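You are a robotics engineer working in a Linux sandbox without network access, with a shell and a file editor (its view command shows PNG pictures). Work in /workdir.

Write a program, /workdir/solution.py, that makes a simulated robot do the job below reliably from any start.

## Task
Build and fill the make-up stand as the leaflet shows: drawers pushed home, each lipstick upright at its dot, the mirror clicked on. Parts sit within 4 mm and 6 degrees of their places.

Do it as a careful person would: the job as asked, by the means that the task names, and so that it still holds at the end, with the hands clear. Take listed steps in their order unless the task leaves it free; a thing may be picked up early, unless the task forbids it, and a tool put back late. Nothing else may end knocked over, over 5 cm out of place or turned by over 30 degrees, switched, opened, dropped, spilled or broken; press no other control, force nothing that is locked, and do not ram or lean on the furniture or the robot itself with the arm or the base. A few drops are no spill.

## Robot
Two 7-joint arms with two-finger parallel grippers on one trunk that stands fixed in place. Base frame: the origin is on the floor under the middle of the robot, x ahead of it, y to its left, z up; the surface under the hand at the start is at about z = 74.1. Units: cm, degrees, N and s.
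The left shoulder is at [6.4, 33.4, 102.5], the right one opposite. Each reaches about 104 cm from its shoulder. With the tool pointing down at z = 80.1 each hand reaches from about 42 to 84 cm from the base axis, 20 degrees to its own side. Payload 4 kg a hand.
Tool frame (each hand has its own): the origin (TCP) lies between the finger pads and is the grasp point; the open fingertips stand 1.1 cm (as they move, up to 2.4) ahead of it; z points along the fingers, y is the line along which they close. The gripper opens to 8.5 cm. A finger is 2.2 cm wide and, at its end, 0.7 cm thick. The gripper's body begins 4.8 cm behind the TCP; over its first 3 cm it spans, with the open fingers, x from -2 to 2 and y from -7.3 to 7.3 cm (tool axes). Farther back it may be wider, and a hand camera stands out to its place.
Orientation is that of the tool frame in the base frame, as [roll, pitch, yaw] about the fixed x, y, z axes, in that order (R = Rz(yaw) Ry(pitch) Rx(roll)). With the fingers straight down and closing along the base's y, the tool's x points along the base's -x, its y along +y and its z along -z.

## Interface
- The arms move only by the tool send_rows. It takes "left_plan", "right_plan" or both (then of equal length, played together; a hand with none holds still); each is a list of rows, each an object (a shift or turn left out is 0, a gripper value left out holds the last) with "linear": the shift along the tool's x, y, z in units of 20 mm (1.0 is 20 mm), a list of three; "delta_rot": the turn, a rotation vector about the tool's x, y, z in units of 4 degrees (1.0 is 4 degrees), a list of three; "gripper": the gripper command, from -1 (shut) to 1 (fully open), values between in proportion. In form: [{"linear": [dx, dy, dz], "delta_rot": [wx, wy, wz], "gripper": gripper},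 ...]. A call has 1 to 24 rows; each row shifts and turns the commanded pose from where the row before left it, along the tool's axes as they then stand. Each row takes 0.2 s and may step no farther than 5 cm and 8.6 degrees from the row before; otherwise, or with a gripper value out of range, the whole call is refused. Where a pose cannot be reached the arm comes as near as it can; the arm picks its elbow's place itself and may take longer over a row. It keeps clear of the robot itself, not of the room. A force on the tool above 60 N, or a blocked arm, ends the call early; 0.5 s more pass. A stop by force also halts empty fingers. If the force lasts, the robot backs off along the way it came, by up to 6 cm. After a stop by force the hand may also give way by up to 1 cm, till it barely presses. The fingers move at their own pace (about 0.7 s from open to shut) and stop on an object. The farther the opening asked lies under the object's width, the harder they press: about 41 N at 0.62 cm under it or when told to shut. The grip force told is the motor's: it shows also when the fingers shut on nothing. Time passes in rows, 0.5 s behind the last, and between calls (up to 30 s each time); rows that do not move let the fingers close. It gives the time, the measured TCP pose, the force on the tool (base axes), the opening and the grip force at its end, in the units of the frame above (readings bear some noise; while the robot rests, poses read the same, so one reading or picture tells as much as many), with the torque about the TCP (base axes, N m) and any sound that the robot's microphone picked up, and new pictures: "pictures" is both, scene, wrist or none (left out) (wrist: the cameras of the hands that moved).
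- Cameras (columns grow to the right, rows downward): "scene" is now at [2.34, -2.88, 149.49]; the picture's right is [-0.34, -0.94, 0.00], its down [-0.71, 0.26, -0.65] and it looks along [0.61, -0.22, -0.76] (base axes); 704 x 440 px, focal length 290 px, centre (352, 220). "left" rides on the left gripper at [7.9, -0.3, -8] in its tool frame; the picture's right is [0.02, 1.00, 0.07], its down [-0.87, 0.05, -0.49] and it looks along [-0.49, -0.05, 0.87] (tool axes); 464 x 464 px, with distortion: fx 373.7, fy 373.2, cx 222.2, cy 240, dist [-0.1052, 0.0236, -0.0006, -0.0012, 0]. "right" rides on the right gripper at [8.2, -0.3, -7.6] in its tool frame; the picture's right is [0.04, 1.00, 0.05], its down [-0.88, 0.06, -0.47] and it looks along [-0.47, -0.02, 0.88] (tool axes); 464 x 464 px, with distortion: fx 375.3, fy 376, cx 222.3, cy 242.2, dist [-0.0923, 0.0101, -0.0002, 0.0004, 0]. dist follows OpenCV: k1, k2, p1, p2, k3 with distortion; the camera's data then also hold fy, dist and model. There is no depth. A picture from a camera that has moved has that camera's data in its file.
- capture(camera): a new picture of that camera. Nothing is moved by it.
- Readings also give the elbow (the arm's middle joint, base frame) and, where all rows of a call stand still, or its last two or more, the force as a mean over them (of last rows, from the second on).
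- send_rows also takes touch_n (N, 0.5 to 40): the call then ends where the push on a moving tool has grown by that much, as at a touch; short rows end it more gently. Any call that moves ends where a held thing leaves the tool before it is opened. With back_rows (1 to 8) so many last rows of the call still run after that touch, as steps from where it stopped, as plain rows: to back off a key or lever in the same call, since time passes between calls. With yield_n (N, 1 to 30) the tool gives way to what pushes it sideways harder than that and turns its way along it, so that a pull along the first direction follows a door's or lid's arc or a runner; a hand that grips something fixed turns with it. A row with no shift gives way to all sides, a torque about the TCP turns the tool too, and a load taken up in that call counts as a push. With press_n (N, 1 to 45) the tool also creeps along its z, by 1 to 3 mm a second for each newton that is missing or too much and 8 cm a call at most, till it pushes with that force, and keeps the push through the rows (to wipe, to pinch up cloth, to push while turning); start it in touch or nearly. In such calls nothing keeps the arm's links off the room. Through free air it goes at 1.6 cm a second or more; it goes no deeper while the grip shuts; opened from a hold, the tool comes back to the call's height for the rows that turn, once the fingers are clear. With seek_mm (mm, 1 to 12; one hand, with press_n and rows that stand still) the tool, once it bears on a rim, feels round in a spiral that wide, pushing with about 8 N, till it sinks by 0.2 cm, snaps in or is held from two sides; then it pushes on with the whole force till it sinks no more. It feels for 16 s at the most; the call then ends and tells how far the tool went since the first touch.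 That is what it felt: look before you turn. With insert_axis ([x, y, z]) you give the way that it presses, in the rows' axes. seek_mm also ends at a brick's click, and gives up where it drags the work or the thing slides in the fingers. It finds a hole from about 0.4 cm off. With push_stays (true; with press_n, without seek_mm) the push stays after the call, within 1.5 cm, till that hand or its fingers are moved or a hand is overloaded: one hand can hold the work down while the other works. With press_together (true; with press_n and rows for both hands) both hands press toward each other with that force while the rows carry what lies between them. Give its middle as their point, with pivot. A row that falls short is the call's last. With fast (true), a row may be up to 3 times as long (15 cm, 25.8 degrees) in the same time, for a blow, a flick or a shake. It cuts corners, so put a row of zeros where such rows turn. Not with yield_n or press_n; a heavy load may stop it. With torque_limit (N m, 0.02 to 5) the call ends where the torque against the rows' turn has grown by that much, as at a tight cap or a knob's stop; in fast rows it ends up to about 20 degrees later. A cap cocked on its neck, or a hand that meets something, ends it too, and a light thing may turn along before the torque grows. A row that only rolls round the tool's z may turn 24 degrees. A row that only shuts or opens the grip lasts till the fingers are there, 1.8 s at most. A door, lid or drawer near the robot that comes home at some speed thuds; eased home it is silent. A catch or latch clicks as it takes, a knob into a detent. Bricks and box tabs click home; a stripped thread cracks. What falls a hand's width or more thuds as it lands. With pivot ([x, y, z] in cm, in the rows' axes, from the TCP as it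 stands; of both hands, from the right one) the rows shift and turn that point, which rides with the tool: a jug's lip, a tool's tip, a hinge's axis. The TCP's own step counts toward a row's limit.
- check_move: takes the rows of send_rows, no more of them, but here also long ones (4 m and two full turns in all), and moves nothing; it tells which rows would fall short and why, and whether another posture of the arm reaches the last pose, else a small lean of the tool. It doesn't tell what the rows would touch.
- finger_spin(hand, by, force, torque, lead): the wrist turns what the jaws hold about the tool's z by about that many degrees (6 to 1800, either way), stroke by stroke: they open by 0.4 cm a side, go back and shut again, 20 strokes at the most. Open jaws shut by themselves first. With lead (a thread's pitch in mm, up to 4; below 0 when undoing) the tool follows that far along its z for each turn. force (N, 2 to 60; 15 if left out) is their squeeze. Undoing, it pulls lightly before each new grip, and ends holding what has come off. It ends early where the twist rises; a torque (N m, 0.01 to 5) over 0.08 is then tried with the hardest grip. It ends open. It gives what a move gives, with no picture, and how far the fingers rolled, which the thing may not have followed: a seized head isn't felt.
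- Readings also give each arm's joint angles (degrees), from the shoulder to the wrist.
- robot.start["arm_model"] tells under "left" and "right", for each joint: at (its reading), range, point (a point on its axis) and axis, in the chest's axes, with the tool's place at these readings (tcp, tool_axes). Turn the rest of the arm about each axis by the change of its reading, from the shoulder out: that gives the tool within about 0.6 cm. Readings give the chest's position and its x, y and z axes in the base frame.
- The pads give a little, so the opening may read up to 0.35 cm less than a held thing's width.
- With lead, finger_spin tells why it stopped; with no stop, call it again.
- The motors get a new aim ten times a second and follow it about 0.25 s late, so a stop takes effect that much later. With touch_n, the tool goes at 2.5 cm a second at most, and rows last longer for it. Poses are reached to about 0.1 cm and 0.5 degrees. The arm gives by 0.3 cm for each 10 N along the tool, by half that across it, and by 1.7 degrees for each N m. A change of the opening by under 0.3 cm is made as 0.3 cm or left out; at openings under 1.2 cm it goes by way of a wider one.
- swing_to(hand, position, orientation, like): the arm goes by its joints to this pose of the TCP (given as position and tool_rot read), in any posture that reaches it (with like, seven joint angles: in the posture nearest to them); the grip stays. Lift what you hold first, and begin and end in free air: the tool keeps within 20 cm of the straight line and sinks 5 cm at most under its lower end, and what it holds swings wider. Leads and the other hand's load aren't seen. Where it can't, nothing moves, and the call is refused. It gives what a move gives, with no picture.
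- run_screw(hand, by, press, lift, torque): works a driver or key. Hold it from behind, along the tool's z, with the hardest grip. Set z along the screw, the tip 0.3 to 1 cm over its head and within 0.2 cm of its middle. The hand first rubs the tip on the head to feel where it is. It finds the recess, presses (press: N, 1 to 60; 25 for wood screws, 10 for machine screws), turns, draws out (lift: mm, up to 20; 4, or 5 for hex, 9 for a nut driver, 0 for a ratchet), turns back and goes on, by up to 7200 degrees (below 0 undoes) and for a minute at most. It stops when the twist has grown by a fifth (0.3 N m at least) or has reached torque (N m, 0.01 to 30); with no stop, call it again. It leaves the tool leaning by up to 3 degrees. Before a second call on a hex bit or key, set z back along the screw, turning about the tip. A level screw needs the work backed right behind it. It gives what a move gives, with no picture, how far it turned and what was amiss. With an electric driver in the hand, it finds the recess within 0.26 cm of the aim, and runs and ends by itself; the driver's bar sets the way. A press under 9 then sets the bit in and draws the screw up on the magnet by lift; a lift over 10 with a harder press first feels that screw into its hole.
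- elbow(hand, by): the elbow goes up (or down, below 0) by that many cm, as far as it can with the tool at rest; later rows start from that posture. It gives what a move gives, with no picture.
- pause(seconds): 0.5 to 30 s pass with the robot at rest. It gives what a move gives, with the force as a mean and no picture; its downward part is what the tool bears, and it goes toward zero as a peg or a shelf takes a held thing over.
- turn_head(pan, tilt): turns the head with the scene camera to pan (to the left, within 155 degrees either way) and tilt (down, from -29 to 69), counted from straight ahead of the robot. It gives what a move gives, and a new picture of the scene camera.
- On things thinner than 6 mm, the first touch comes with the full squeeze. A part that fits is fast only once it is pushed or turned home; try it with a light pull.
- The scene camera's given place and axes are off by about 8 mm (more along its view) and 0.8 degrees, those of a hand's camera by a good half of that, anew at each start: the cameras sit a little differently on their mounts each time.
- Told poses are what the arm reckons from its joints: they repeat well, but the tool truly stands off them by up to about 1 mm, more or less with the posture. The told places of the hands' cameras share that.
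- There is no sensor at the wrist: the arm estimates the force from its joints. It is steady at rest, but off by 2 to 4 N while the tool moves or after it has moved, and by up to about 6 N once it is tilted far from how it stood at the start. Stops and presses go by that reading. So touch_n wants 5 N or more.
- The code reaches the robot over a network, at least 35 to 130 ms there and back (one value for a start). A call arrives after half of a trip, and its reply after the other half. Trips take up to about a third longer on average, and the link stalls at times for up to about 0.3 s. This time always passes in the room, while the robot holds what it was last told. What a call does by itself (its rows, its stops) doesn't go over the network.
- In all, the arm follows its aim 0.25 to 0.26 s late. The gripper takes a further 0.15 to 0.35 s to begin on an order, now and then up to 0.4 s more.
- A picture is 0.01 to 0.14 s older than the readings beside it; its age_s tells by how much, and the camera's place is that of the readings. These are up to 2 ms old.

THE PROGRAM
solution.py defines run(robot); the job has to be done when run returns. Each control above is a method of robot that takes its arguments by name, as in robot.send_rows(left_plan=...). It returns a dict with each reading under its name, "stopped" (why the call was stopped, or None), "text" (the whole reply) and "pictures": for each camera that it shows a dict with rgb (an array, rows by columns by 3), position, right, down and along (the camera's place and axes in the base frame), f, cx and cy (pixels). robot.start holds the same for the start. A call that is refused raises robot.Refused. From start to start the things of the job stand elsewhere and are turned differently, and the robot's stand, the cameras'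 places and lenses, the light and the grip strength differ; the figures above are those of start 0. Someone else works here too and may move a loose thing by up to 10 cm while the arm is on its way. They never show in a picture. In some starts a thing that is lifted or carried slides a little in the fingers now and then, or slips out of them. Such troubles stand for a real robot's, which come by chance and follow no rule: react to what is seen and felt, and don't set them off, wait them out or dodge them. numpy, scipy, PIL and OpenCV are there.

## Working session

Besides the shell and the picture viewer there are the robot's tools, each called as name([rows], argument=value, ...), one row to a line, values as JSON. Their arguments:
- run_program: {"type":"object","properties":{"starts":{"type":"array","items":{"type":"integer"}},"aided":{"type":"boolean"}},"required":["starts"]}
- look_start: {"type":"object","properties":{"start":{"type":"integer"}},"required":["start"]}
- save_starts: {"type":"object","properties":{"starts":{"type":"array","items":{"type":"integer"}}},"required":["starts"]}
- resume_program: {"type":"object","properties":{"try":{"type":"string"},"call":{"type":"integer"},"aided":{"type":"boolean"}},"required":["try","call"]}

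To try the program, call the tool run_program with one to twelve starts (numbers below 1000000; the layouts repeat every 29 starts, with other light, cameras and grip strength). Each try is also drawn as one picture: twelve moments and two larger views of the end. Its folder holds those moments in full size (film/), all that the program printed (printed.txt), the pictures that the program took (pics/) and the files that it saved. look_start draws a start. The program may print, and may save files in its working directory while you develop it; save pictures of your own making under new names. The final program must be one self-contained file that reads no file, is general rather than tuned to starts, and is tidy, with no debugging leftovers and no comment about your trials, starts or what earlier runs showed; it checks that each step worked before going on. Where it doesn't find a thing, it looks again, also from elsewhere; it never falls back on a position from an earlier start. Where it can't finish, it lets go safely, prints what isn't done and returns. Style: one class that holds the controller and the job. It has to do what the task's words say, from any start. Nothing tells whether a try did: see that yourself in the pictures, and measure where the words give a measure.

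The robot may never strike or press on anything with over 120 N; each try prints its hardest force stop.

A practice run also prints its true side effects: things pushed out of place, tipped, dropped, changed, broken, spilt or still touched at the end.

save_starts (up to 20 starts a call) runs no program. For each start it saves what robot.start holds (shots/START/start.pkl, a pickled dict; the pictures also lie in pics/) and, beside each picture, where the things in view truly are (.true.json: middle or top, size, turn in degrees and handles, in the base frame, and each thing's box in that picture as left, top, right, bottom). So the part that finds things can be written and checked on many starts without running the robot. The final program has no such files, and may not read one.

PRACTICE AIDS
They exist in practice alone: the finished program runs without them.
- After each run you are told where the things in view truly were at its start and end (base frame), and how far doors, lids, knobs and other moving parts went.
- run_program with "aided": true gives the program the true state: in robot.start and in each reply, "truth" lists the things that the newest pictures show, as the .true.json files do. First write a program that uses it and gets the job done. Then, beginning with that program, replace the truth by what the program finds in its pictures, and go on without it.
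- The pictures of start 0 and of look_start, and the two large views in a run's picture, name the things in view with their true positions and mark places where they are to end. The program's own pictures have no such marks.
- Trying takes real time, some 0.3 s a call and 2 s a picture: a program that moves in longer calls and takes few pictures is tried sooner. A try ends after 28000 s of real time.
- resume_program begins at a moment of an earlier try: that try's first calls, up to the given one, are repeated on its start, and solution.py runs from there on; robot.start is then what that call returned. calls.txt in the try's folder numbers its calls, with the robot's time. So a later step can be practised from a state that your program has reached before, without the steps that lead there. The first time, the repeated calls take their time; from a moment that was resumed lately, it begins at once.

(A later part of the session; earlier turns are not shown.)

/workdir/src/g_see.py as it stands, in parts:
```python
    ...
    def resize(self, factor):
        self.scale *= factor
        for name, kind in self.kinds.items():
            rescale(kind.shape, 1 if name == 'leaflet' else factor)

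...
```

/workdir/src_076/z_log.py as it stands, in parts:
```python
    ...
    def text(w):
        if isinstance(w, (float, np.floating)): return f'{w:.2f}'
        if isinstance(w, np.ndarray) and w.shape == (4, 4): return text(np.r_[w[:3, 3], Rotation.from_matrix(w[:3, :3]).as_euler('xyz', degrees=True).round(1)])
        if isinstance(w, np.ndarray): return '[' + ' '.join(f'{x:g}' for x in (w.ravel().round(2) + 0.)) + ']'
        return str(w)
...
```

View /workdir/v/end_077_0s.png

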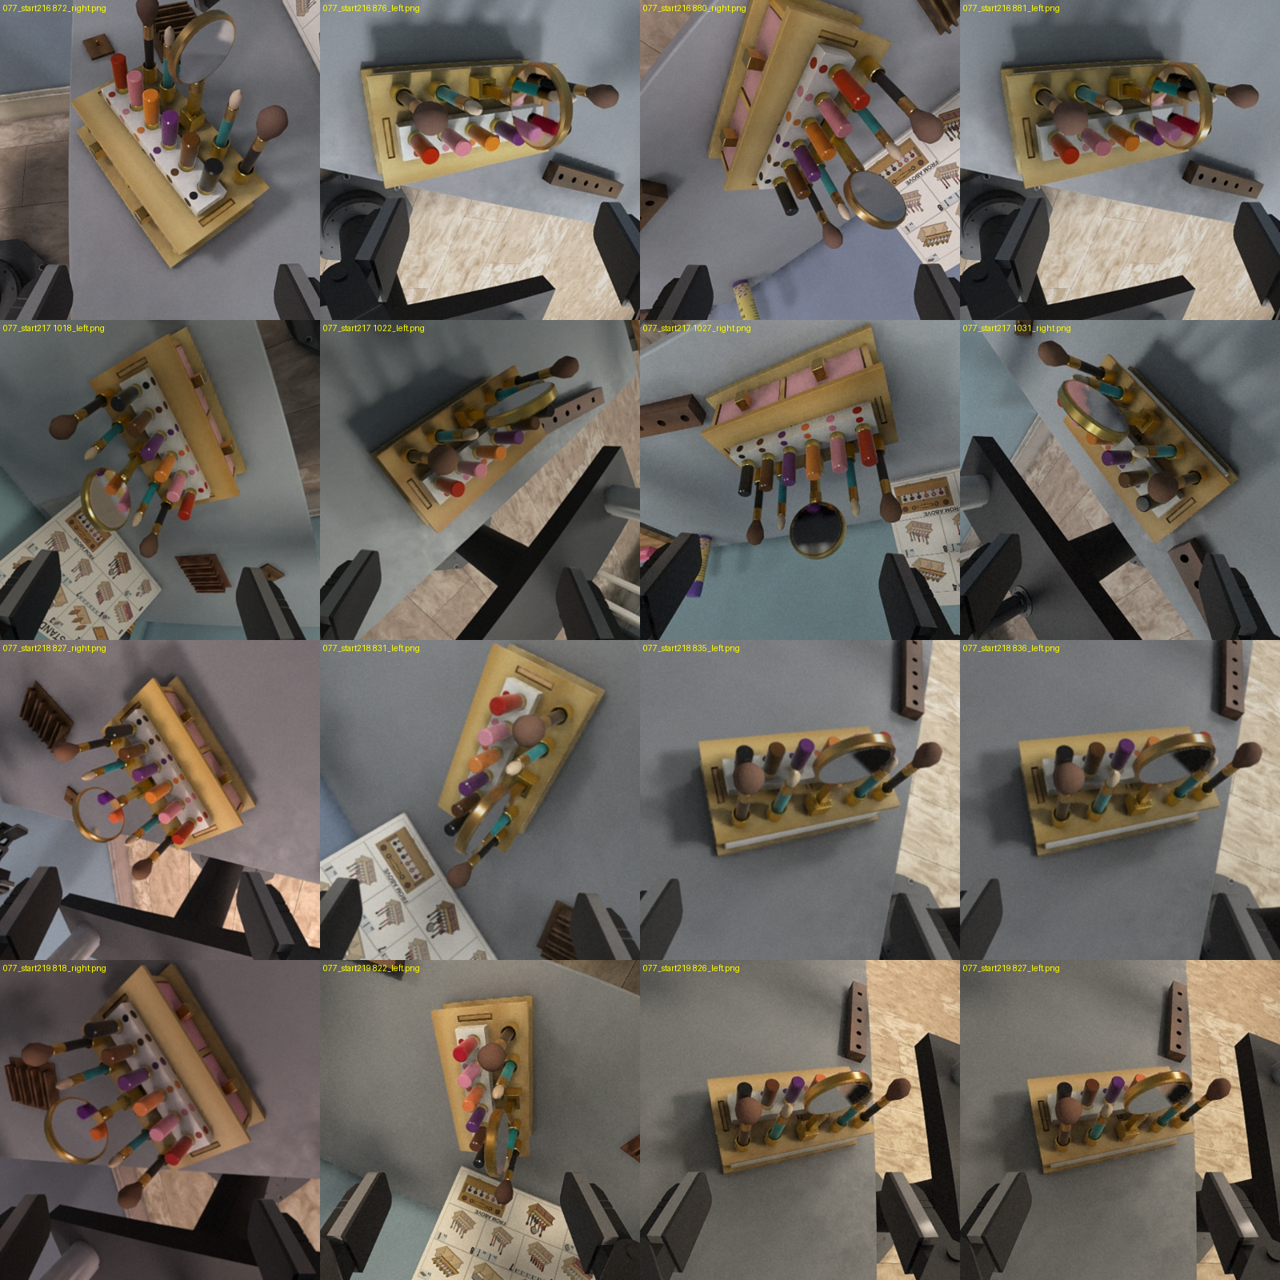

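View /workdir/v/end_077_1s.png

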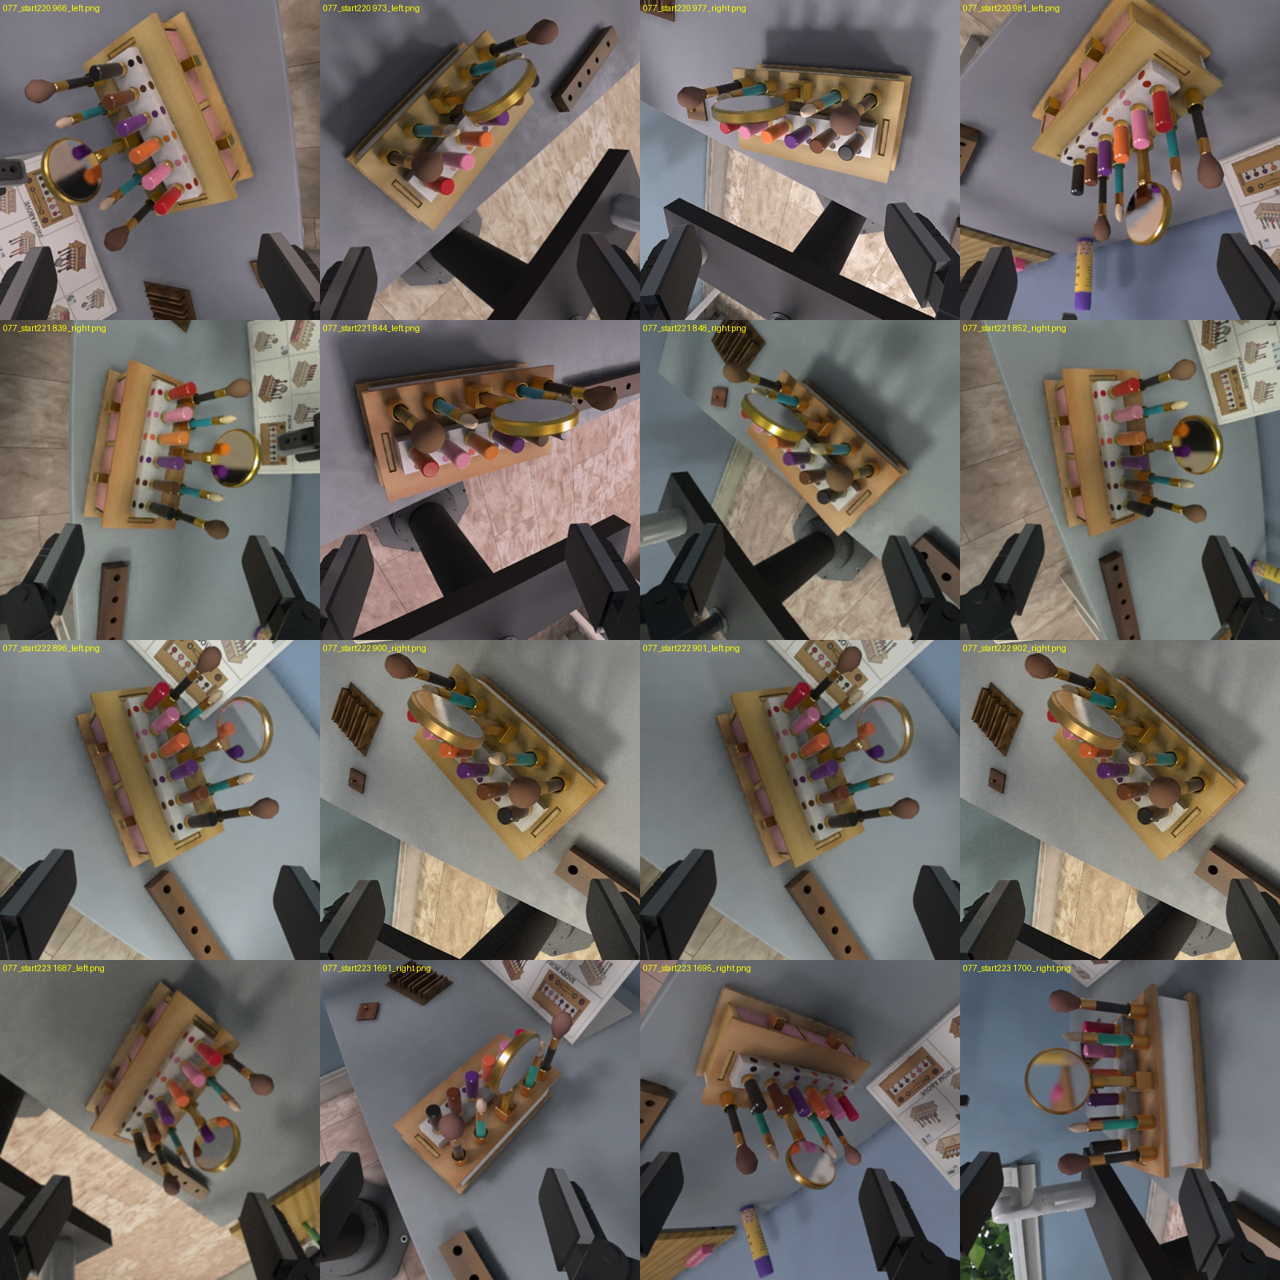

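View /workdir/runs/077_start223/film.png

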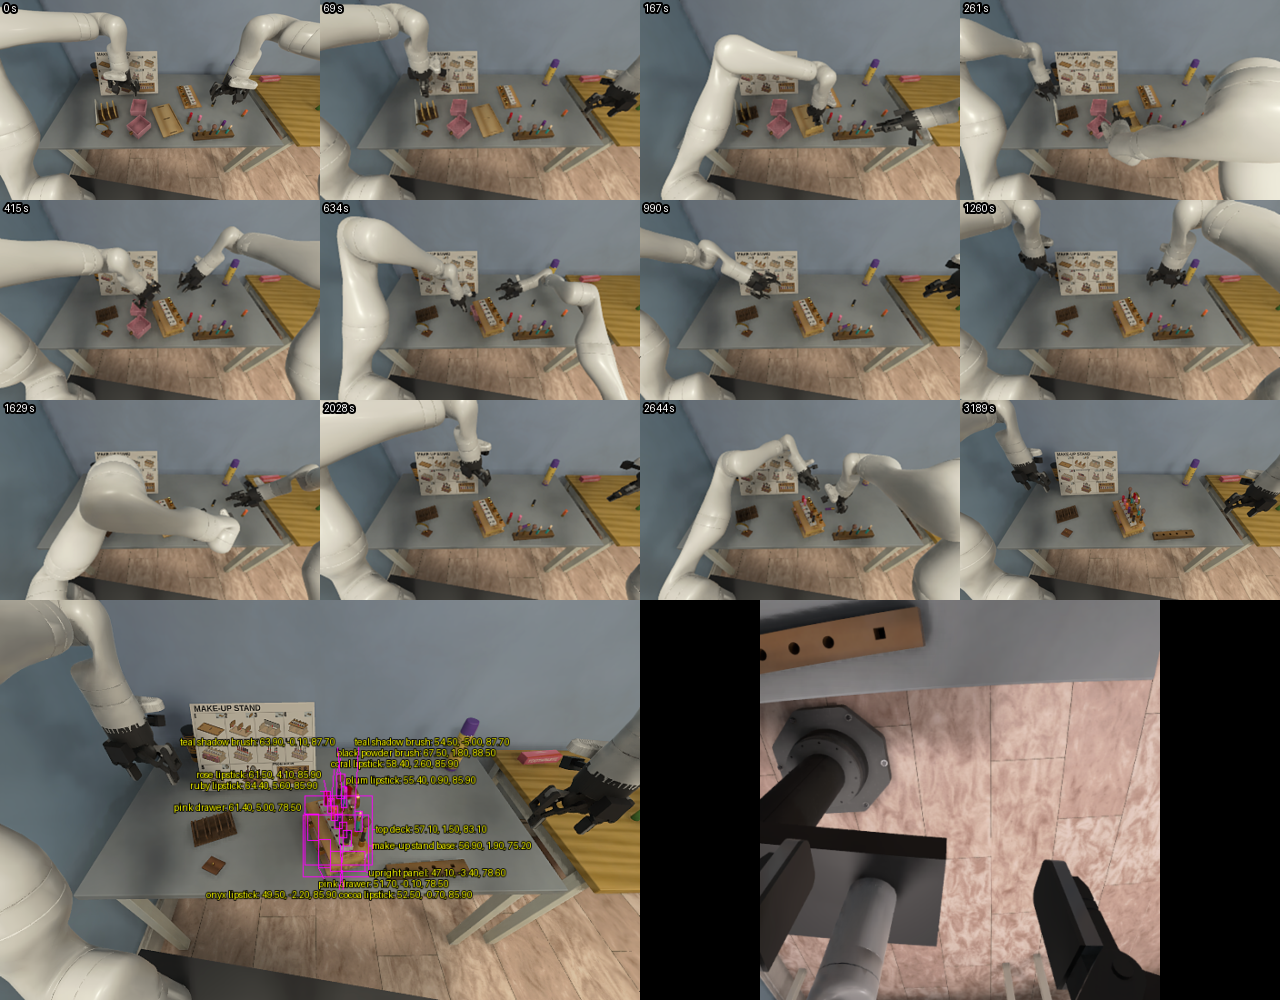

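```bash
cd /workdir && awk '{print $1,$2,$4}' runs/077_start223/calls.txt | awk '$2>700 && $2<1100 {printf "%s:%s:%s ", $1,int($2),substr($3,1,4)}' | fold -w 200 | head -40; cat runs/077_start223/pics/600_*.json | head -c 600; ls runs/077_start223/pics/*.png | wc -l
```

```text
431:701:send 432:701:capt 433:702:chec 434:705:send 435:707:send 436:707:capt 437:708:chec 438:710:send 439:710:capt 440:710:chec 441:713:send 442:713:capt 443:713:chec 444:716:send 445:719:send 446:7
19:capt 447:737:capt 448:738:chec 449:741:send 450:744:send 451:744:capt 452:765:capt 453:765:capt 454:790:chec 455:793:send 456:796:send 457:796:chec 458:798:send 459:801:send 460:802:capt 461:802:ca
pt 462:803:send 463:803:capt 464:803:capt 465:806:send 466:806:capt 467:806:capt 468:808:send 469:808:capt 470:808:capt 471:810:send 472:810:capt 473:810:capt 474:812:send 475:812:capt 476:812:capt 47
7:842:chec 478:844:send 479:846:send 480:846:capt 481:846:chec 482:849:send 483:850:send 484:850:capt 485:880:chec 486:884:send 487:886:send 488:886:chec 489:889:send 490:892:send 491:892:capt 492:892
:capt 493:895:send 494:895:capt 495:895:capt 496:897:send 497:897:capt 498:898:capt 499:900:send 500:900:capt 501:900:capt 502:902:send 503:902:capt 504:902:capt 505:904:send 506:904:capt 507:904:capt
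 508:934:chec 509:938:send 510:940:elbo 511:943:send 512:944:elbo 513:944:capt 514:944:chec 515:947:send 516:949:send 517:949:capt 518:949:chec 519:952:send 520:953:send 521:954:chec 522:956:send 523:
959:send 524:965:swin 525:968:send 526:968:capt 527:968:capt 528:970:send 529:970:capt 530:970:capt 531:972:send 532:972:capt 533:972:capt 534:973:send 535:973:capt 536:973:capt 537:976:send 538:976:c
apt 539:976:capt 540:978:send 541:978:capt 542:978:capt 543:978:capt 544:978:chec 545:981:send 546:983:send 547:983:capt 548:983:chec 549:986:send 550:989:send 551:989:capt 552:989:chec 553:992:send 5
54:995:send 555:995:capt 556:996:chec 557:998:send 558:998:capt 559:998:chec 560:1001:send 561:1001:capt 562:1002:chec 563:1004:send 564:1007:send 565:1007:capt 566:1026:capt 567:1026:chec 568:1029:se
nd 569:1032:send 570:1032:capt 571:1053:capt 572:1053:chec 573:1055:send 574:1055:capt 575:1080:chec 576:1083:send 577:1086:send 578:1086:chec 579:1089:send 580:1092:send 581:1092:capt 582:1092:capt 5
83:1094:send 584:1094:capt 585:1095:capt 586:1096:send 587:1096:capt 588:1097:capt 589:1099:send 590:1099:capt 591:1099:capt 498cat: 'runs/077_start223/pics/600_*.json': No such file or directory
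```

```bash
cd /workdir && cat src/g_see.py
```

```text
    # ------------------------------------------------------------ looking

    def picture(self, hand):
        shot, mount = self.robot.capture(camera=hand)['pictures'][hand], self.mounts[hand]
        tools = {hand: told_camera(shot) @ inverse(mount.told), OTHER[hand]: self.tool(OTHER[hand])}
        return make_view(hand, shot, mount, tools, [thing('hand', hand_shape(self.opening(side)), pose(), side) for side in tools])

    def viewpoint(self, hand, points, distance, dislike, headroom):
        """The best tool pose from which to see the points, and its cost; dislike rates the lines of sight."""
        target, camera = points.mean(0), self.mounts[hand].told @ self.mounts[hand].pose
        obstacles, other = self.obstacles(), OTHER[hand]
        blockers = [(item.shape, self.where(item), -.1) for item in self.things]
        blockers.append((hand_shape(round(self.opening(other), 1)), self.tool(other), .3))
        tools = np.vstack([pose(target) @ GAZES @ shift(z=-distance - more) @ turn(X, -7) @ inverse(camera) for more in (0, 7, 16)])
        towards = apply(inverse(self.aims[hand] @ camera @ turn(X, 7)), target)
        if angle_between(towards, Z) < 14 and norm(towards) > distance - 5:
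            tools = np.vstack([tools, self.aims[hand][None]])
        eyes = (tools @ camera)[:, :3, 3]
        costs = self.strain(hand, tools, 10) + dislike(unit(target - eyes)) + .5 * abs(norm(target - eyes, axis=1) - distance)
        costs += 5 * np.maximum(self.height + headroom - tools[:, 2, 3], 0)
        costs += 4 * (norm(tools[:, :3, 3] - self.aims[hand][:3, 3], axis=1) > .1)
        best = np.inf, None
        for index in np.argsort(costs):
            if costs[index] >= best[0]:
                break
            if self.arm_gap(hand, [tools[index]]) > 6:
                cost = costs[index] + 25 * (1 - unhidden(eyes[index], points, blockers).mean())
                if cost < best[0] and self.clearance(hand_shape(WIDE_OPEN), [tools[index]], obstacles, 4) > 3.9:
                    best = cost, tools[index]
        return best

    def look_at(self, points, distance, dislike, hands=SIDES, headroom=0.):
        """A picture of the points by the free hand that sees them best, as a list of one view or none."""
        for _ in range(4):
            options = [(*self.viewpoint(hand, points, distance, dislike, headroom), hand) for hand in hands if not self.held(hand)]
            _, tool, hand = min(options, key=first_of)
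            log('look_at', hand, _)  #D
            if tool is None:
                break
            with contextlib.suppress(RuntimeError):
                if sum(apart(tool, self.aims[hand])) > .1:
                    self.travel(hand, tool)
                if self.opening(hand) < 8:
                    self.set_opening(hand, WIDE_OPEN)
                return [self.picture(hand)]
        return []

    def look_round(self, place, distance, count, hands=SIDES):
        """Pictures of a place from several sides, from above whatever may have come to stand there."""
        views = []

        def dislike(rays):
            return 20 * abs(rays[:, 2] + .85) + sum(30 * np.maximum(rays @ view.told[:3, 2] - .5, 0) for view in views)

        for _ in range(count):
            views += self.look_at(np.array([place]), distance, dislike, hands, TALLEST + 2)
        return views

    def sweep(self, skew=0):
        """Pictures of the whole table from above, by both hands at once."""
        columns = [((8, 0), (-52, -4)), ((28, 10), (-34, -3)), ((44, 20), (-12, 0))]
        views = []
        for x, lean, row in ((66, 36, columns), (51, 17, columns[::-1])):
            for column in row:
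                goals = {hand: shift(x, y, self.height + 38) @ turn(X, roll) @ turn(Z, -skew * SIDES[hand])
                         @ turn(Y, -lean) @ FINGERS_DOWN for hand, (y, roll) in zip(SIDES, column)}
                views += self.look_from(goals, WIDE_OPEN)
        return views

    def look_from(self, goals, opening):
        """Takes the free hands, high above the table, to their goals, and a picture with each."""
        paths, goals = {}, {hand: goal for hand, goal in goals.items() if not self.held(hand)}
        for hand, goal in goals.items():
            above = drawn_in(hand, shift(z=goal[2, 3] - self.aims[hand][2, 3]) @ self.aims[hand])
            paths[hand] = route(hand, self.joints(hand), [self.aims[hand], above], [goal])
        self.play(paths, opening)
        if any(apart(self.tool(hand), goal)[0] > 10 for hand, goal in goals.items()):
            raise RuntimeError('the hands did not get above the table')
        return [self.picture(hand) for hand in goals]

    # ------------------------------------------------------------ finding

    def resize(self, factor):
        self.scale *= factor
        for name, kind in self.kinds.items():
            rescale(kind.shape, 1 if name == 'leaflet' else factor)

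    def spread(self, item, spread):
        """The spread of a thing's pose, without the turn that a round thing doesn't show."""
        return np.array(spread, float) * [1, 1, 1, 1, 1, self.kinds[item.name].symmetry != ROUND]

    def overlaps(self, item, others):
        """Whether a thing would reach into one of the others, or lie in the leaflet's plane like a picture in it."""
        points = apply(self.where(item), item.shape.skin - .15 * item.shape.normals)
        for other in others:
            depth, share = (.8, .4) if other.name == 'leaflet' else (-.1, .08)
            local = apply(inverse(self.where(other)), points)
            if (norm(local - other.shape.centre, axis=1).min() < other.shape.radius
                    and (distance_to(other.shape, local) < depth).mean() > share):
                return True
        return False

    def likeliest(self, name, views, stances, near=None, radius=18, height_doubt=.15, tilt_doubt=.5, on_top=False):
        """The best match in the views for a kind of thing, among the known things or on top of them, with its score."""
        kind, area, others = self.kinds[name], self.table, self.things
        if near is not None:
            area = area * (.2 * within(radius / 2, near) + .8 * within(radius, near))
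        layer = layer_maker(views, [item for item in others if not on_top or item.name in (name, 'leaflet')], self.height, self.table)

        def offers(stance, sunk):
            period = 360 / kind.symmetry if stance[2, 2] > .99 else 360
            marks = marks_of(kind.shape, stance, sunk, on_top)
            for score, frame in proposals(marks, period, layer, area if area.any() else self.table):
                item = thing(name, kind.shape, shift(z=self.height) @ frame @ stance)
                item.sunk = sunk
                yield score, item

        best = -1., None
        ranked = heapq.merge(*itertools.starmap(offers, stances), key=lambda offer: -offer[0])
        for rank, (_, item) in enumerate(itertools.islice(ranked, 60)):
            upward = abs(item.pose[2, :3])
            shifts = (.25 + .05 * (kind.shape.high - kind.shape.low)) * (1 - upward) + height_doubt * upward
            spread = self.spread(item, np.r_[shifts, tilt_doubt * (1 - upward) + 3 * upward])
            if tilt_doubt > 2:
                fit(item, views, spread, others)
            elif kind.shape.radius < 5.5:
                adjust(sightings(views, [item], others), [(item, spread * [1, 1, 1, 1, 1, 4], item.pose)], (3, 2))
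            result = fit(item, views, spread, others, wide=kind.shape.radius >= 5.5)
            score = result.support * result.amount / (result.amount + 8) * colour_match(item, views, others)
            if score > best[0] and not self.overlaps(item, others):
                best = score, item
            if best[0] > FOUND + .1 * (rank < 19) and rank >= (6 if kind.symmetry == 1 else 1):
                break
        log('likeliest', name, best[0], rank, best[1] and best[1].pose[:3, 3])  #D
        return best

    def find(self, name, views, near=None, stances=None, enough=FOUND, perches=(), **options):
        """Finds a thing that isn't known yet, in one of the stances on the table or of the perches on other things.
        Where the views don't show it, more are taken and added to them. At first all parts are there, so a weaker match
        will do for one that has been missed before."""
        kind, enough = self.kinds[name], enough - .04 * min(self.missed.count(name), 3) * (not self.stand)
        for attempt in range(6):
            score, item = self.likeliest(name, views, stances or [(kind.stance, kind.sunk)], near if attempt < 3 else None, **options)
            if perches and score < FOUND + .1:
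                score, item = max((score, item), self.likeliest(name, views, perches, near, on_top=True, **options), key=first_of)
            if score > enough - .016 * attempt:
                self.things.append(item)
                return item
            place = np.atleast_2d(near).mean(0) if near is not None and attempt == 0 else item and apply(item.pose, item.shape.centre)
            if attempt in (2, 4) or place is None:
                self.park_both()
                views += self.sweep(30 * (3 - attempt))
            else:
                views += self.look_round(place, 22 + kind.shape.radius, 2)
        self.missed.append(name)
        raise LookupError(f'the {name} is nowhere to be seen')

    def calibrate_on_fingers(self, hand, views):
        """Finds how a camera sits on its hand from where it shows the fingers."""
        mount, trials = self.mounts[hand], []
        for offset in (-.7, 0, .7):
            mount.pose = shift(y=offset)
            search(finger_sightings(views), mount, [.4, .3, .5, .1, .1, .4], camera_leverage)
            fingers = finger_sightings(views)
            adjust(fingers, [(mount, np.full(6, .5), pose())])
            trials.append((support(fingers)[0], mount.pose))
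        mount.pose = max(trials, key=first_of)[1]

    def calibrate(self, views, parts):
        """Fits the cameras' mounts, the kit's scale and the table's height to parts that stand on the table."""
        def scale_and_height(seen):
            outward = ((seen.world - seen.subject.pose[:3, 3]) * seen.gain).sum(1)
            return np.c_[.03 * outward, seen.gain[:, 2]] * (seen.subject.hand is None)

        for tolerance in (5, 4, 3, 2, 1.5, 1, .8, .8):
            for part in parts:
                part.pose = levelled(part.pose, self.height)
            free = [(mount, np.full(6, .5), pose()) for mount in self.mounts.values()]
            free += [(view.error, .6 * ARM_ERROR, pose()) for view in views]
            free += [(part, np.array([1, 1, 0, 0, 0, 5.]), part.pose) for part in parts]
            step = adjust(sightings(views, parts, self.things) + finger_sightings(views[:6]), free, (tolerance,),
                          scale_and_height, 2)
            self.resize(1 + .03 * step[-2])
            self.height += step[-1]
        log('calibrated', self.scale * 26.4, self.height, *[difference(pose(), m.pose) for m in self.mounts.values()], support(sightings(views, parts, self.things))[0], support(finger_sightings(views[:6]))[0])  #D

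    def survey(self):
        """Calibrates the hand cameras and finds all parts and what stands in their way."""
        views = self.look_from({hand: shift(58, y, self.height + 38) @ turn(Y, -30) @ FINGERS_DOWN
                                for hand, y in zip(SIDES, (16, -30))}, 2.5) + self.sweep()
        for hand, mount in self.mounts.items():
            own = [view for view in views if view.name == hand]
            self.calibrate_on_fingers(hand, own[:2])
            mount.table = table_colour(own, self.height)
        self.resize(.96 / self.scale)
        self.things = []
        self.table = table_area(views, self.height)
        large = ('base', 'deck', 'drawer', 'drawer')
        self.height = np.median([self.find(name, views, enough=.3, height_doubt=.8).pose[2, 3] for name in large])
        self.calibrate(views, self.things)
        self.things = []
        self.base, *_ = parts = [self.find(name, views) for name in large]
        self.find('leaflet', views)
        self.table &= within(REACH, shoulder('left')) | within(REACH, shoulder('right'))
        for hand, side in SIDES.items():
            self.parks[hand][1, 3] = side * max(44, side * self.base.pose[1, 3] + 42)
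        for hand in SIDES:
            self.park(OTHER[hand])
            views += self.look_round(self.base.pose[:3, 3], 34, 3, [hand])
        self.calibrate(views, parts)
        rack = self.find('upright', views).pose[:3, 3] + 4 * Z
        for name in ('back panel', 'upright', 'upright'):
            self.find(name, views, rack)
        for shade in SHADES:
            self.find(shade + ' lipstick', views)
        brushes = [self.find(name, views) for name in reversed(CUPS) for _ in CUPS[name]]
        self.find('mirror', views)
        self.find('post', views, self.free_holes(brushes) + 5 * Z, enough=.3, radius=.5)
        self.map_table(views)
        log_survey(self, views)  #D

    def free_holes(self, brushes):
        """The one or two places where their holder may have its fifth hole, going by how the brushes are spaced."""
        feet, options = np.array([brush.pose[:3, 3] for brush in brushes]), []
        along = np.linalg.svd((feet - feet.mean(0)) * [1, 1, 0])[2][0]
        for way, hole in itertools.product((along, -along), HOLDER_HOLES):
            taken = self.scale * (HOLDER_HOLES[HOLDER_HOLES != hole] - hole)
            options.append((np.ptp(np.sort(feet @ way) - taken), feet.mean(0) - taken.mean() * way))
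        return np.array([place for misfit, place in options if misfit < min(options, key=first_of)[0] + .8])

    def map_table(self, views):
        """Maps the holders, of which the rack is hidden by its panels, the area of the job, the usable table top,
        and the part of it where lost things are sought, which leaves out other people's."""
        layer = layer_maker(views, self.things, self.height, self.table)
        dark = cv2.morphologyEx(np.uint8(np.maximum(layer('dark', .4), layer('dark', 2.6)) > .55), cv2.MORPH_OPEN, np.ones((4, 4)))
        dark |= distance_map(np.vstack([apply(panel.pose, panel.shape.skin[norm(panel.shape.skin, axis=1) < 3.5])
                                        for panel in self.things if panel.name in PANELS])) < 1.4
        cells = GRID_ORIGIN + 2 * CELL * np.argwhere(dark[::2, ::2])
        cells = cells[KDTree([item.pose[:2, 3] for item in self.things if self.kinds[item.name].stance[2, 3]]).query(cells)[0] < 6]
        self.holders = np.vstack([np.c_[cells, np.full(len(cells), self.height + z)] for z in (.9, 2.6)])
        points = self.obstacles()
        self.bounds = ConvexHull(np.vstack([points] + [(shoulder(hand), self.parks[hand][:3, 3]) for hand in SIDES])[:, :2]).equations
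        feet = points[points[:, 2] < self.height + 2, :2]
        outside, inland = distance_map(feet), inside_rim(layer_maker(views, self.things, self.height)('edge', 0), feet)
        bare = cv2.morphologyEx(np.uint8(layer('table', 0) > .42), cv2.MORPH_CLOSE, np.ones((3, 3)))
        self.margins = CELL * cv2.distanceTransform(((outside < 1.5) | bare & (outside < 11)) & (inland > .5), cv2.DIST_L2, 3)
        foreign = cv2.morphologyEx(np.uint8(layer('table', 0) < .2), cv2.MORPH_OPEN, np.ones((7, 7))) & (outside > 10)
        self.table = (outside < 3) | (cv2.dilate(foreign, np.ones((5, 5))) == 0) & self.table & (outside < 25) & (inland > -1)
```

```bash
cd /workdir && python - <<'E'
import glob,re
from PIL import Image,ImageDraw
d='runs/077_start223'
num=lambda f:int(re.findall(r'/(\d+)_[a-z]+\.png',f)[0])
fs=sorted([f for f in glob.glob(d+'/pics/*.png') if 430<num(f)<480],key=num)
print([f.split('/')[-1] for f in fs])
fs=fs[-16:]
M=Image.new('RGB',(1400,1400))
for i,f in enumerate(fs):
    im=Image.open(f).resize((350,350)); ImageDraw.Draw(im).text((4,4),f.split('/')[-1],fill='yellow'); M.paste(im,(350*(i%4),350*(i//4)))
M.save('v/a.png')
E
```

```text
['434_right.png', '450_left.png', '451_right.png', '453_left.png', '454_right.png', '456_left.png', '457_right.png', '459_left.png', '460_right.png', '462_left.png', '463_right.png', '465_left.png', '466_right.png', '467_left.png', '471_left.png', '475_left.png']
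```

View /workdir/v/a.png

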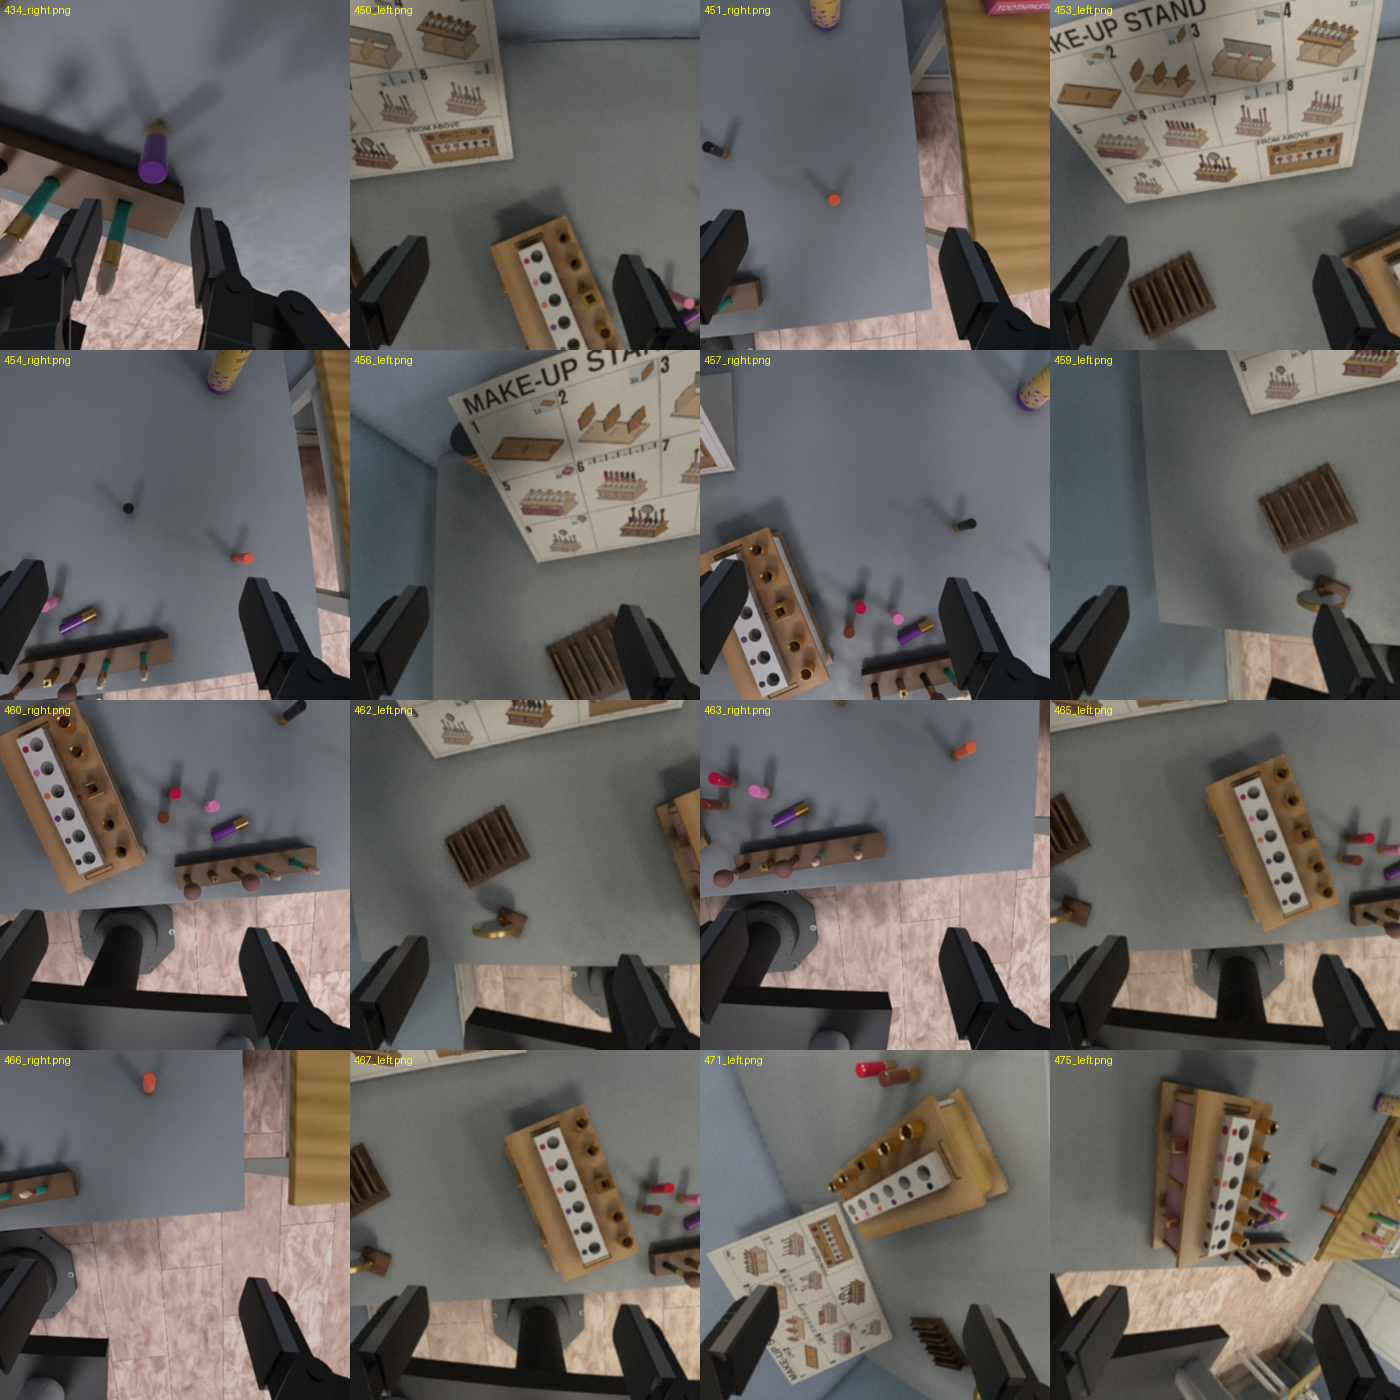

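```bash
cd /workdir && cat src/m_job.py
```

```text
    # ------------------------------------------------------------ the job

    def loose(self, name=None):
        return [item for item in excluding(self.things, self.stand) if name in (None, item.name) and not item.hand]

    def lay_out_places(self):
        """The places of all parts, each with its step in the leaflet and its pose on the part that carries it."""
        def add(step, name, host, *seat):
            seat = pose(np.array(seat) * self.scale)
            self.places.append(Record(step=step, name=name, host=host, seat=seat, on_base=host.on_base @ seat, part=None))
            return self.places[-1]

        base = Record(part=self.base, on_base=pose())
        for x in SLOTS:
            add(2, 'upright', base, x, SLOT_Y, BASE_TOP - TAB)
        add(3, 'back panel', base, 0, GROOVE_Y, BASE_TOP - TAB)
        deck = add(4, 'deck', base, 0, SLOT_Y, BASE_TOP + STOREY)
        for x in BAYS:
            add(5, 'drawer', base, x, DRAWER_Y, BASE_TOP)
        for shade, x in zip(SHADES, HOLES):
            add(6, shade + ' lipstick', deck, x, HOLE_Y, HOLE_FLOOR)
        for name, xs in CUPS.items():
            for x in xs:
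                add(7, name, deck, x, CUP_Y, DECK_TOP)
        add(9, 'mirror', add(8, 'post', deck, 0, CUP_Y, DECK_TOP), 0, 0, POST_TOP)

    def open_places(self):
        return [place for place in self.places if not place.part]

    def plan_delivery(self, places, parts):
        """The cheapest plan to fill one of the places with one of the parts, or None."""
        best = None
        for planner, place, part in itertools.product((self.plan_carry, self.plan_handover), places, parts):
            limit = best.cost if best else np.inf
            if part.name != place.name or planner == self.plan_handover and limit < HANDOVER + 8:
                continue
            seat, points = seat_of(place), self.obstacles(self.stand + [part])
            ends, way_in, extra = [seat], [shift(z=rise) @ seat for rise in (.1, 2, 4)], lambda hold: 0.
            if place.name == 'drawer':
                ends = [seat @ shift(y=-out * self.scale) for out in RELEASES]
                way_in = [seat @ shift(0, y - DRAWN_OUT * self.scale, z) for y, z in ((0, .15), (3, .15), (12, .15), (0, 4))]

                def extra(hold):
                    cost = 2 * hold.place + self.strain(hold.hand, (way_in[0] @ hold.grip.frame)[None])[0]
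                    return cost + self.fit_hand(part, way_in[0], hold.grip, points)[0] if cost < np.inf else cost

            plan = all(gap_to(part.shape, frame, points, 1) > .5 for frame in way_in) and planner(part, ends, extra, limit)
            if plan:
                best, part.place = plan, place
        return best

    def plan_step(self):
        """A plan to fill one of the places that come next in the leaflet, or else to make room for that.
        What has fallen on the stand goes first."""
        step = min(place.step for place in self.open_places())
        places = [place for place in self.open_places() if place.step == step]
        floor_plan = [(item, points) for item, points in self.floor_plan() if item]
        strays = self.in_the_way(floor_plan, [self.base.pose], FOOTPRINT, .1)
        plan = self.plan_delivery(places, strays) or self.plan_delivery(places, self.loose())
        if plan:
            log_plan(plan, plan.part, 'CHOSEN')  #D
            return plan
        wanted = KDTree(np.vstack([points for item, points in floor_plan if item.name == places[0].name]))
        in_front = self.in_the_way(floor_plan, [self.base.pose] * (places[0].name == 'drawer'), FORECOURT, 1.)
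        gaps = [(item, wanted.query(points)[0].min()) for item, points in floor_plan
                if self.movable(item) or item.name == 'back panel' and not item.stays]
        blockers = (list(filter(self.movable, strays + in_front)) or [item for item, gap in gaps if 0 < gap < 4]
                    or [item for item in self.loose(places[0].name) if not item.stays] or [item for item, gap in gaps if gap == 0])
        if not blockers:
            raise RuntimeError(f'no hand can bring the {places[0].name} to its place')
        return self.plan_aside(min(blockers, key=lambda item: item.shape.radius - self.fallen(item)))

    def read_dots(self):
        """Gives each hole in the holder to the lipstick whose colour its dot has."""
        deck, places = self.landmark(), [place for place in self.places if place.name.endswith('lipstick')]
        dots = np.array([(x, DOT_Y, HOLDER_TOP) for x in HOLES]) * self.scale
        middles, spreads = np.array([COLOURS[shade] for shade in SHADES]).transpose(1, 0, 2)
        views = self.look_round(apply(deck.pose, dots.mean(0)), 30, 2)
        self.measure_at_stand(views, [], [])
        misfit = np.zeros((len(dots), len(SHADES)))
        for view in views:
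            points = apply(deck.pose, dots)
            found = evened(sample(tones(view), project(view, camera_of(view), points)), Z)
            misfit += visible(view, points, self.things)[:, None] * norm((found[:, None] - middles) / spreads, axis=2)
        if not misfit.all():
            raise RuntimeError('the dots are not all in sight')
        for place, shade in zip(places, linear_sum_assignment(misfit)[1]):
            place.name = SHADES[shade] + ' lipstick'
        log('DOTS', [place.name[:4] for place in places], np.diag(misfit), (misfit + 99 * np.eye(6)).min(1))  #D
        self.dots_read = True

    def carry_out(self, plan):
        part, hand = plan.part, plan.put.hand
        self.fetch(plan)
        if not part.place:
            return self.set_down(part, plan.put)
        misheld = apart(inverse(part.pose), part.grip.frame)[0] > 2
        if part.name != 'drawer' and (misheld or plan.failures):
            put = self.best_hold(part, self.present_holds(part, [seat_of(part.place)]), self.obstacles())
            if misheld and not put and self.lay_down(part):
                return None
            plan.put = put or plan.put
        self.heard = ''
        (self.slide_in if part.name == 'drawer' else self.insert)(part, plan.put)
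        if part.name == 'mirror':
            self.click_on(part)
        self.let_go(hand, plan.put.opening)
        if part.name != 'drawer':
            self.look_over(part, hand)
            if not self.seated(part):
                raise RuntimeError(f'the {part.name} does not sit right')
        return self.put_in(part)

    def put_in(self, part):
        self.stand.append(part)
        part.place.part = part

    def open_drawers(self):
        return [part for part in self.stand if part.name == 'drawer' and not self.seated(part)]

    def advance(self):
        """Does the next piece of the work."""
        if not any(map(self.held, SIDES)):
            self.plan = None
            if self.open_drawers():
                return self.push_home(self.open_drawers()[0])
            if self.landmark() is not self.base and not self.dots_read:
                return self.read_dots()
            self.way = (self.way or self.plan_stand()) if self.stand[-1].name == 'upright' else None
            rest = (self.way or [])[1:]
            blockers = list(filter(self.movable, self.in_the_way(self.floor_plan(), rest, FOOTPRINT, 1.3)))
            hold = rest and not blockers and self.plan_drag()
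            if hold:
                return self.drag(hold)
            self.plan = self.plan_aside(blockers[0]) if blockers else self.plan_step()
            part = self.plan.part
            hold = part.name == 'deck' and part.place and self.plan.cost > HANDOVER and self.plan_pull(part, self.plan.cost - 8)
            if hold and not hold.blockers:
                return self.pull(part, hold)
            if hold:
                self.plan = self.plan_aside(hold.blockers[0], hold.way)
            if not self.approach(self.plan.part, self.plan.take):
                return None
        return self.carry_out(self.plan)

    # ------------------------------------------------------------ mishaps

    def still_there(self, item, views, enough=SURE):
        """Whether a thing is about where it was, if need be by a closer look; brings its pose up to date."""
        before, upward = item.pose, abs(item.pose[2, :3])
        spread = self.spread(item, np.r_[.25 - .15 * upward, 1 + upward])
        result = fit(item, views, spread, self.things)
        log('still', item.name, result.support, result.amount, difference(before, item.pose))  #D
        if result.support > enough + .1 and result.amount > 15:
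            return True
        item.pose = before
        views = self.look_round(apply(before, item.shape.centre), 22 + item.shape.radius, 2)
        if item.name in PANELS:  # it may have come to lean either way
            lengthwise = np.eye(3)[np.argmax(item.shape.high[:2])]
            self.best_guess(views, item, [before @ turn(lengthwise, angle) for angle in (0, -4, 4, -8, 8, -12, 12)], spread)
        if self.measure(views, [item], [spread])[0] > enough:
            return True
        item.pose = before
        return support(sightings(views, [item], self.things))[1] < 15

    def take_out(self, item):
        """Notes that a thing has no place in the stand."""
        self.stand = excluding(self.stand, [item])
        for place in self.places:
            place.part = None if place.part is item else place.part

    def lose(self, item):
        item.pose, item.hand = self.where(item), None
        self.take_out(item)
        self.things = excluding(self.things, [item])
        self.lost.append(item)

    def inspect_stand(self, views):
        """Checks that the stand is where it was, and that each part on top or in front sits in its place."""
        landmark = self.landmark()
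        before, parts = landmark.pose, list(itertools.takewhile(lambda part: part is not landmark, self.stand[::-1]))
        close = self.look_round(before[:3, 3] + 3 * Z, 36, 4)
        views += close
        after = landmark.pose if self.still_there(landmark, close) else None
        if after is None:
            known, self.things = self.things, excluding(self.things, self.stand)
            try:
                after = self.find(landmark.name, views, before[:3, 3], [(shift(z=before[2, 3] - self.height), 0.)], .28).pose
            finally:
                self.things = known
        landmark.pose = before
        self.shift_stand(after @ inverse(before))
        self.measure_at_stand(close, [], [])
        covered = any(deck.pose[2, 3] > self.height + STOREY for deck in self.loose('deck'))
        for part in () if covered else parts:
            if part.name == 'post' and self.places[-1].part:  # the mirror on it tells more
                continue
            if not self.still_there(part, close, SURE - .12 * (part.name == 'drawer')):  # little more than its knob shows
                self.lose(part)
            elif not self.seated(part) and part.name not in ('drawer', 'mirror'):
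                log('UNSEATED', part.name, self.misplacement(part))  #D
                self.take_out(part)

    def find_again(self, item, views):
        """Finds a thing that has gone from where it was, be it standing, leaning, lying or fallen into its seat."""
        kind, near = self.kinds[item.name], np.r_[apply(item.pose, item.shape.centre)[:2], self.height + 2]
        close = self.look_round(near, 32, 3)
        views += close
        if self.awaited(item) and apart(item.pose, seat_of(item.place))[0] < 13:
            outs = range(13 if item.name == 'drawer' else 1)
            self.best_guess(close, item, [seat_of(item.place) @ shift(y=-out) for out in outs], 2 * IN_STAND)
            if self.measure(close, [item], [IN_STAND])[0] > SURE + .05:
                return self.things.append(item)
        stances = [(kind.stance, kind.sunk)] + [(resting(kind.shape, fall), 0.) for fall in kind.falls]
        perches = [(shift(z=z * self.scale) @ stance, 0.) for stance, _ in stances[1:] for z in LEDGES
                   if abs(stance[2, :2]).max() > .99 or z in LEDGES[1:3]]
        found = self.find(item.name, views, near, stances, perches=perches, height_doubt=.4, tilt_doubt=6)
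        found.pose[2, 3] += max(self.height - apply(found.pose, kind.shape.corners)[..., 2].min(), 0)
        if item.name in PANELS and apply(found.pose, kind.shape.corners)[..., 2].max() < self.height + 1.8:
            self.flatten(found, views)
        log('REFOUND', found.name, found.pose)  #D
        log_fit(self, 'refound', views[-3:], [found])  #D

    def flatten(self, panel, views):
        """Takes a lying panel for flat on the table unless the views speak against that; its two faces are easily mixed up."""
        axes = panel.pose[:3, :3]
        level = resting(panel.shape, aligning(axes @ np.round(axes[2]), Z) @ pose(axes=axes))
        flat, upward = shift(*apply(panel.pose, panel.shape.centre)[:2], self.height) @ level, abs(level[2, :3])
        self.best_guess(views, panel, [flat, panel.pose], np.r_[.3 - .28 * upward, .1 + 2 * upward])

    def fallen(self, item):
        return item.pose[2, 2] < .95 or item.pose[2, 3] > self.height + 1.3

    def awaited(self, item):
        """Whether the place that a thing was last meant for is ready and free."""
        return item.place and item.place.host.part and not item.place.part

    def take_stock(self):
        """Looks at the whole table again after a mishap, and finds what has fallen or has been moved."""
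        for item in self.held('left') + self.held('right'):
            self.play({item.hand: [self.aims[item.hand]] * 5}, 0)
            if self.opening(item.hand) < .06:
                self.lose(item)
            elif item.name != 'drawer' and self.room(item.hand, self.aims[item.hand], self.obstacles()) < .2:  # still in a seat
                self.move(item.hand, shift(z=4) @ self.aims[item.hand], step=.4, touch_n=20)
        for item in self.loose():
            push = item.stays and self.fallen(item) and self.plan_nudge(item)
            if push:
                item.stays = False
                self.nudge(*push)
        self.park_both()
        views = self.sweep()
        self.inspect_stand(views)
        for item in self.loose():
            if item.name != 'leaflet' and not self.still_there(item, views):
                self.lose(item)
        while self.lost:
            self.find_again(self.lost[0], views)
            self.lost.pop(0)
        for item in filter(self.awaited, self.loose()):
            in_bay = item.name == 'drawer' and (abs(self.misplacement(item)) < [1, 12.5, 1, 12, 5, 8]).all()
            if in_bay or self.seated(item) and (item.name != 'mirror' or self.clicked()):
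                self.put_in(item)
        if self.way and len(self.way) > 1:
            self.way = None
        for item in self.held('left') + self.held('right'):
            if self.plan.failures > 2 or item.place and item.place.step > self.open_places()[0].step:
                self.lay_down(item)

    def lay_down(self, item):
        """Puts a held thing on a free spot of the table: standing, or else lying, or else tilted as it is.
        Tells whether there was such a spot."""
        tilted = inverse(levelled(self.where(item), 0)) @ self.where(item)
        for fall in self.rests(item) + [tilted]:
            spots, costs = self.free_spots(item, fall)
            put = self.best_hold(item, self.present_holds(item, spots), self.obstacles(), 70, lambda hold: costs[hold.place])
            if put:
                self.set_down(item, put)
                if fall is tilted:
                    raise RuntimeError(f'the {item.name} may have toppled')
                return True
        return False

    def put_anywhere(self, item):
        """Takes a held thing over the table and lets it go where it first bears on something."""
        hand, inland = item.hand, self.margins > min(item.shape.radius, self.margins.max() - 1)
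        ways = GRID[inland] - self.where(item)[:2, 3]
        self.travel(hand, shift(*min(ways, key=norm)) @ self.aims[hand])
        self.move(hand, shift(z=self.height + 3 - self.aims[hand][2, 3]) @ self.aims[hand], step=.5, touch_n=7)
        self.let_go(hand, self.opening(hand) + 2)

    def withdraw(self):
        """Puts down what the hands hold, and takes the arms out of the way."""
        for put_down in (self.lay_down, self.put_anywhere):
            for item in self.held('left') + self.held('right'):
                with contextlib.suppress(*self.troubles):
                    put_down(item)
            with contextlib.suppress(*self.troubles):
                self.park_both()

    def work(self):
        """Goes on with the job from wherever it stands."""
        if not self.stand:
            self.survey()
            self.size_grips()
            self.stand = [self.base]
            self.lay_out_places()
        for _ in range(3 * len(self.places)):
            if self.open_places() or self.open_drawers():
                log_point(self, len(self.stand))  #D
                self.advance()
        log_point(self, 'end')  #D
        self.plan = None
        self.inspect_stand([])
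        log('FINAL', *[w for part in self.stand[1:] for w in (part.name[:4], round(norm(self.misplacement(part)[:3]), 2), round(norm(self.misplacement(part)[3:])))])  #D
        if self.open_places() or self.open_drawers():
            raise RuntimeError('a part is not in its place')

    def run(self):
        checked, mishaps = False, []  # for each mishap, how many parts were in place
        while not checked and mishaps.count(len(self.stand)) < ATTEMPTS and len(mishaps) < 5 * ATTEMPTS:
            try:
                if mishaps and self.stand:
                    self.take_stock()
                self.work()
                checked = True
            except self.troubles as trouble:
                print(f'Mishap: {trouble}.')
                log('MISHAP', trouble, '>'.join(f.name for f in traceback.extract_tb(trouble.__traceback__)[1:])); log_point(self, 'mishap')  #D
                mishaps.append(len(self.stand))
                if self.plan:
                    self.plan.take.grip.cost += 4
                    self.plan.failures += 1
        self.withdraw()
        undone = [item.name for item in self.open_drawers() + self.open_places()] if self.stand else ['the whole stand']
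        undone = undone[:1] + [f'{len(undone) - 1} more'] * (len(undone) > 1)  #D
        print('The stand is built and filled.' if checked else f'Not done: {", ".join(undone) or "the last check"}.')
```

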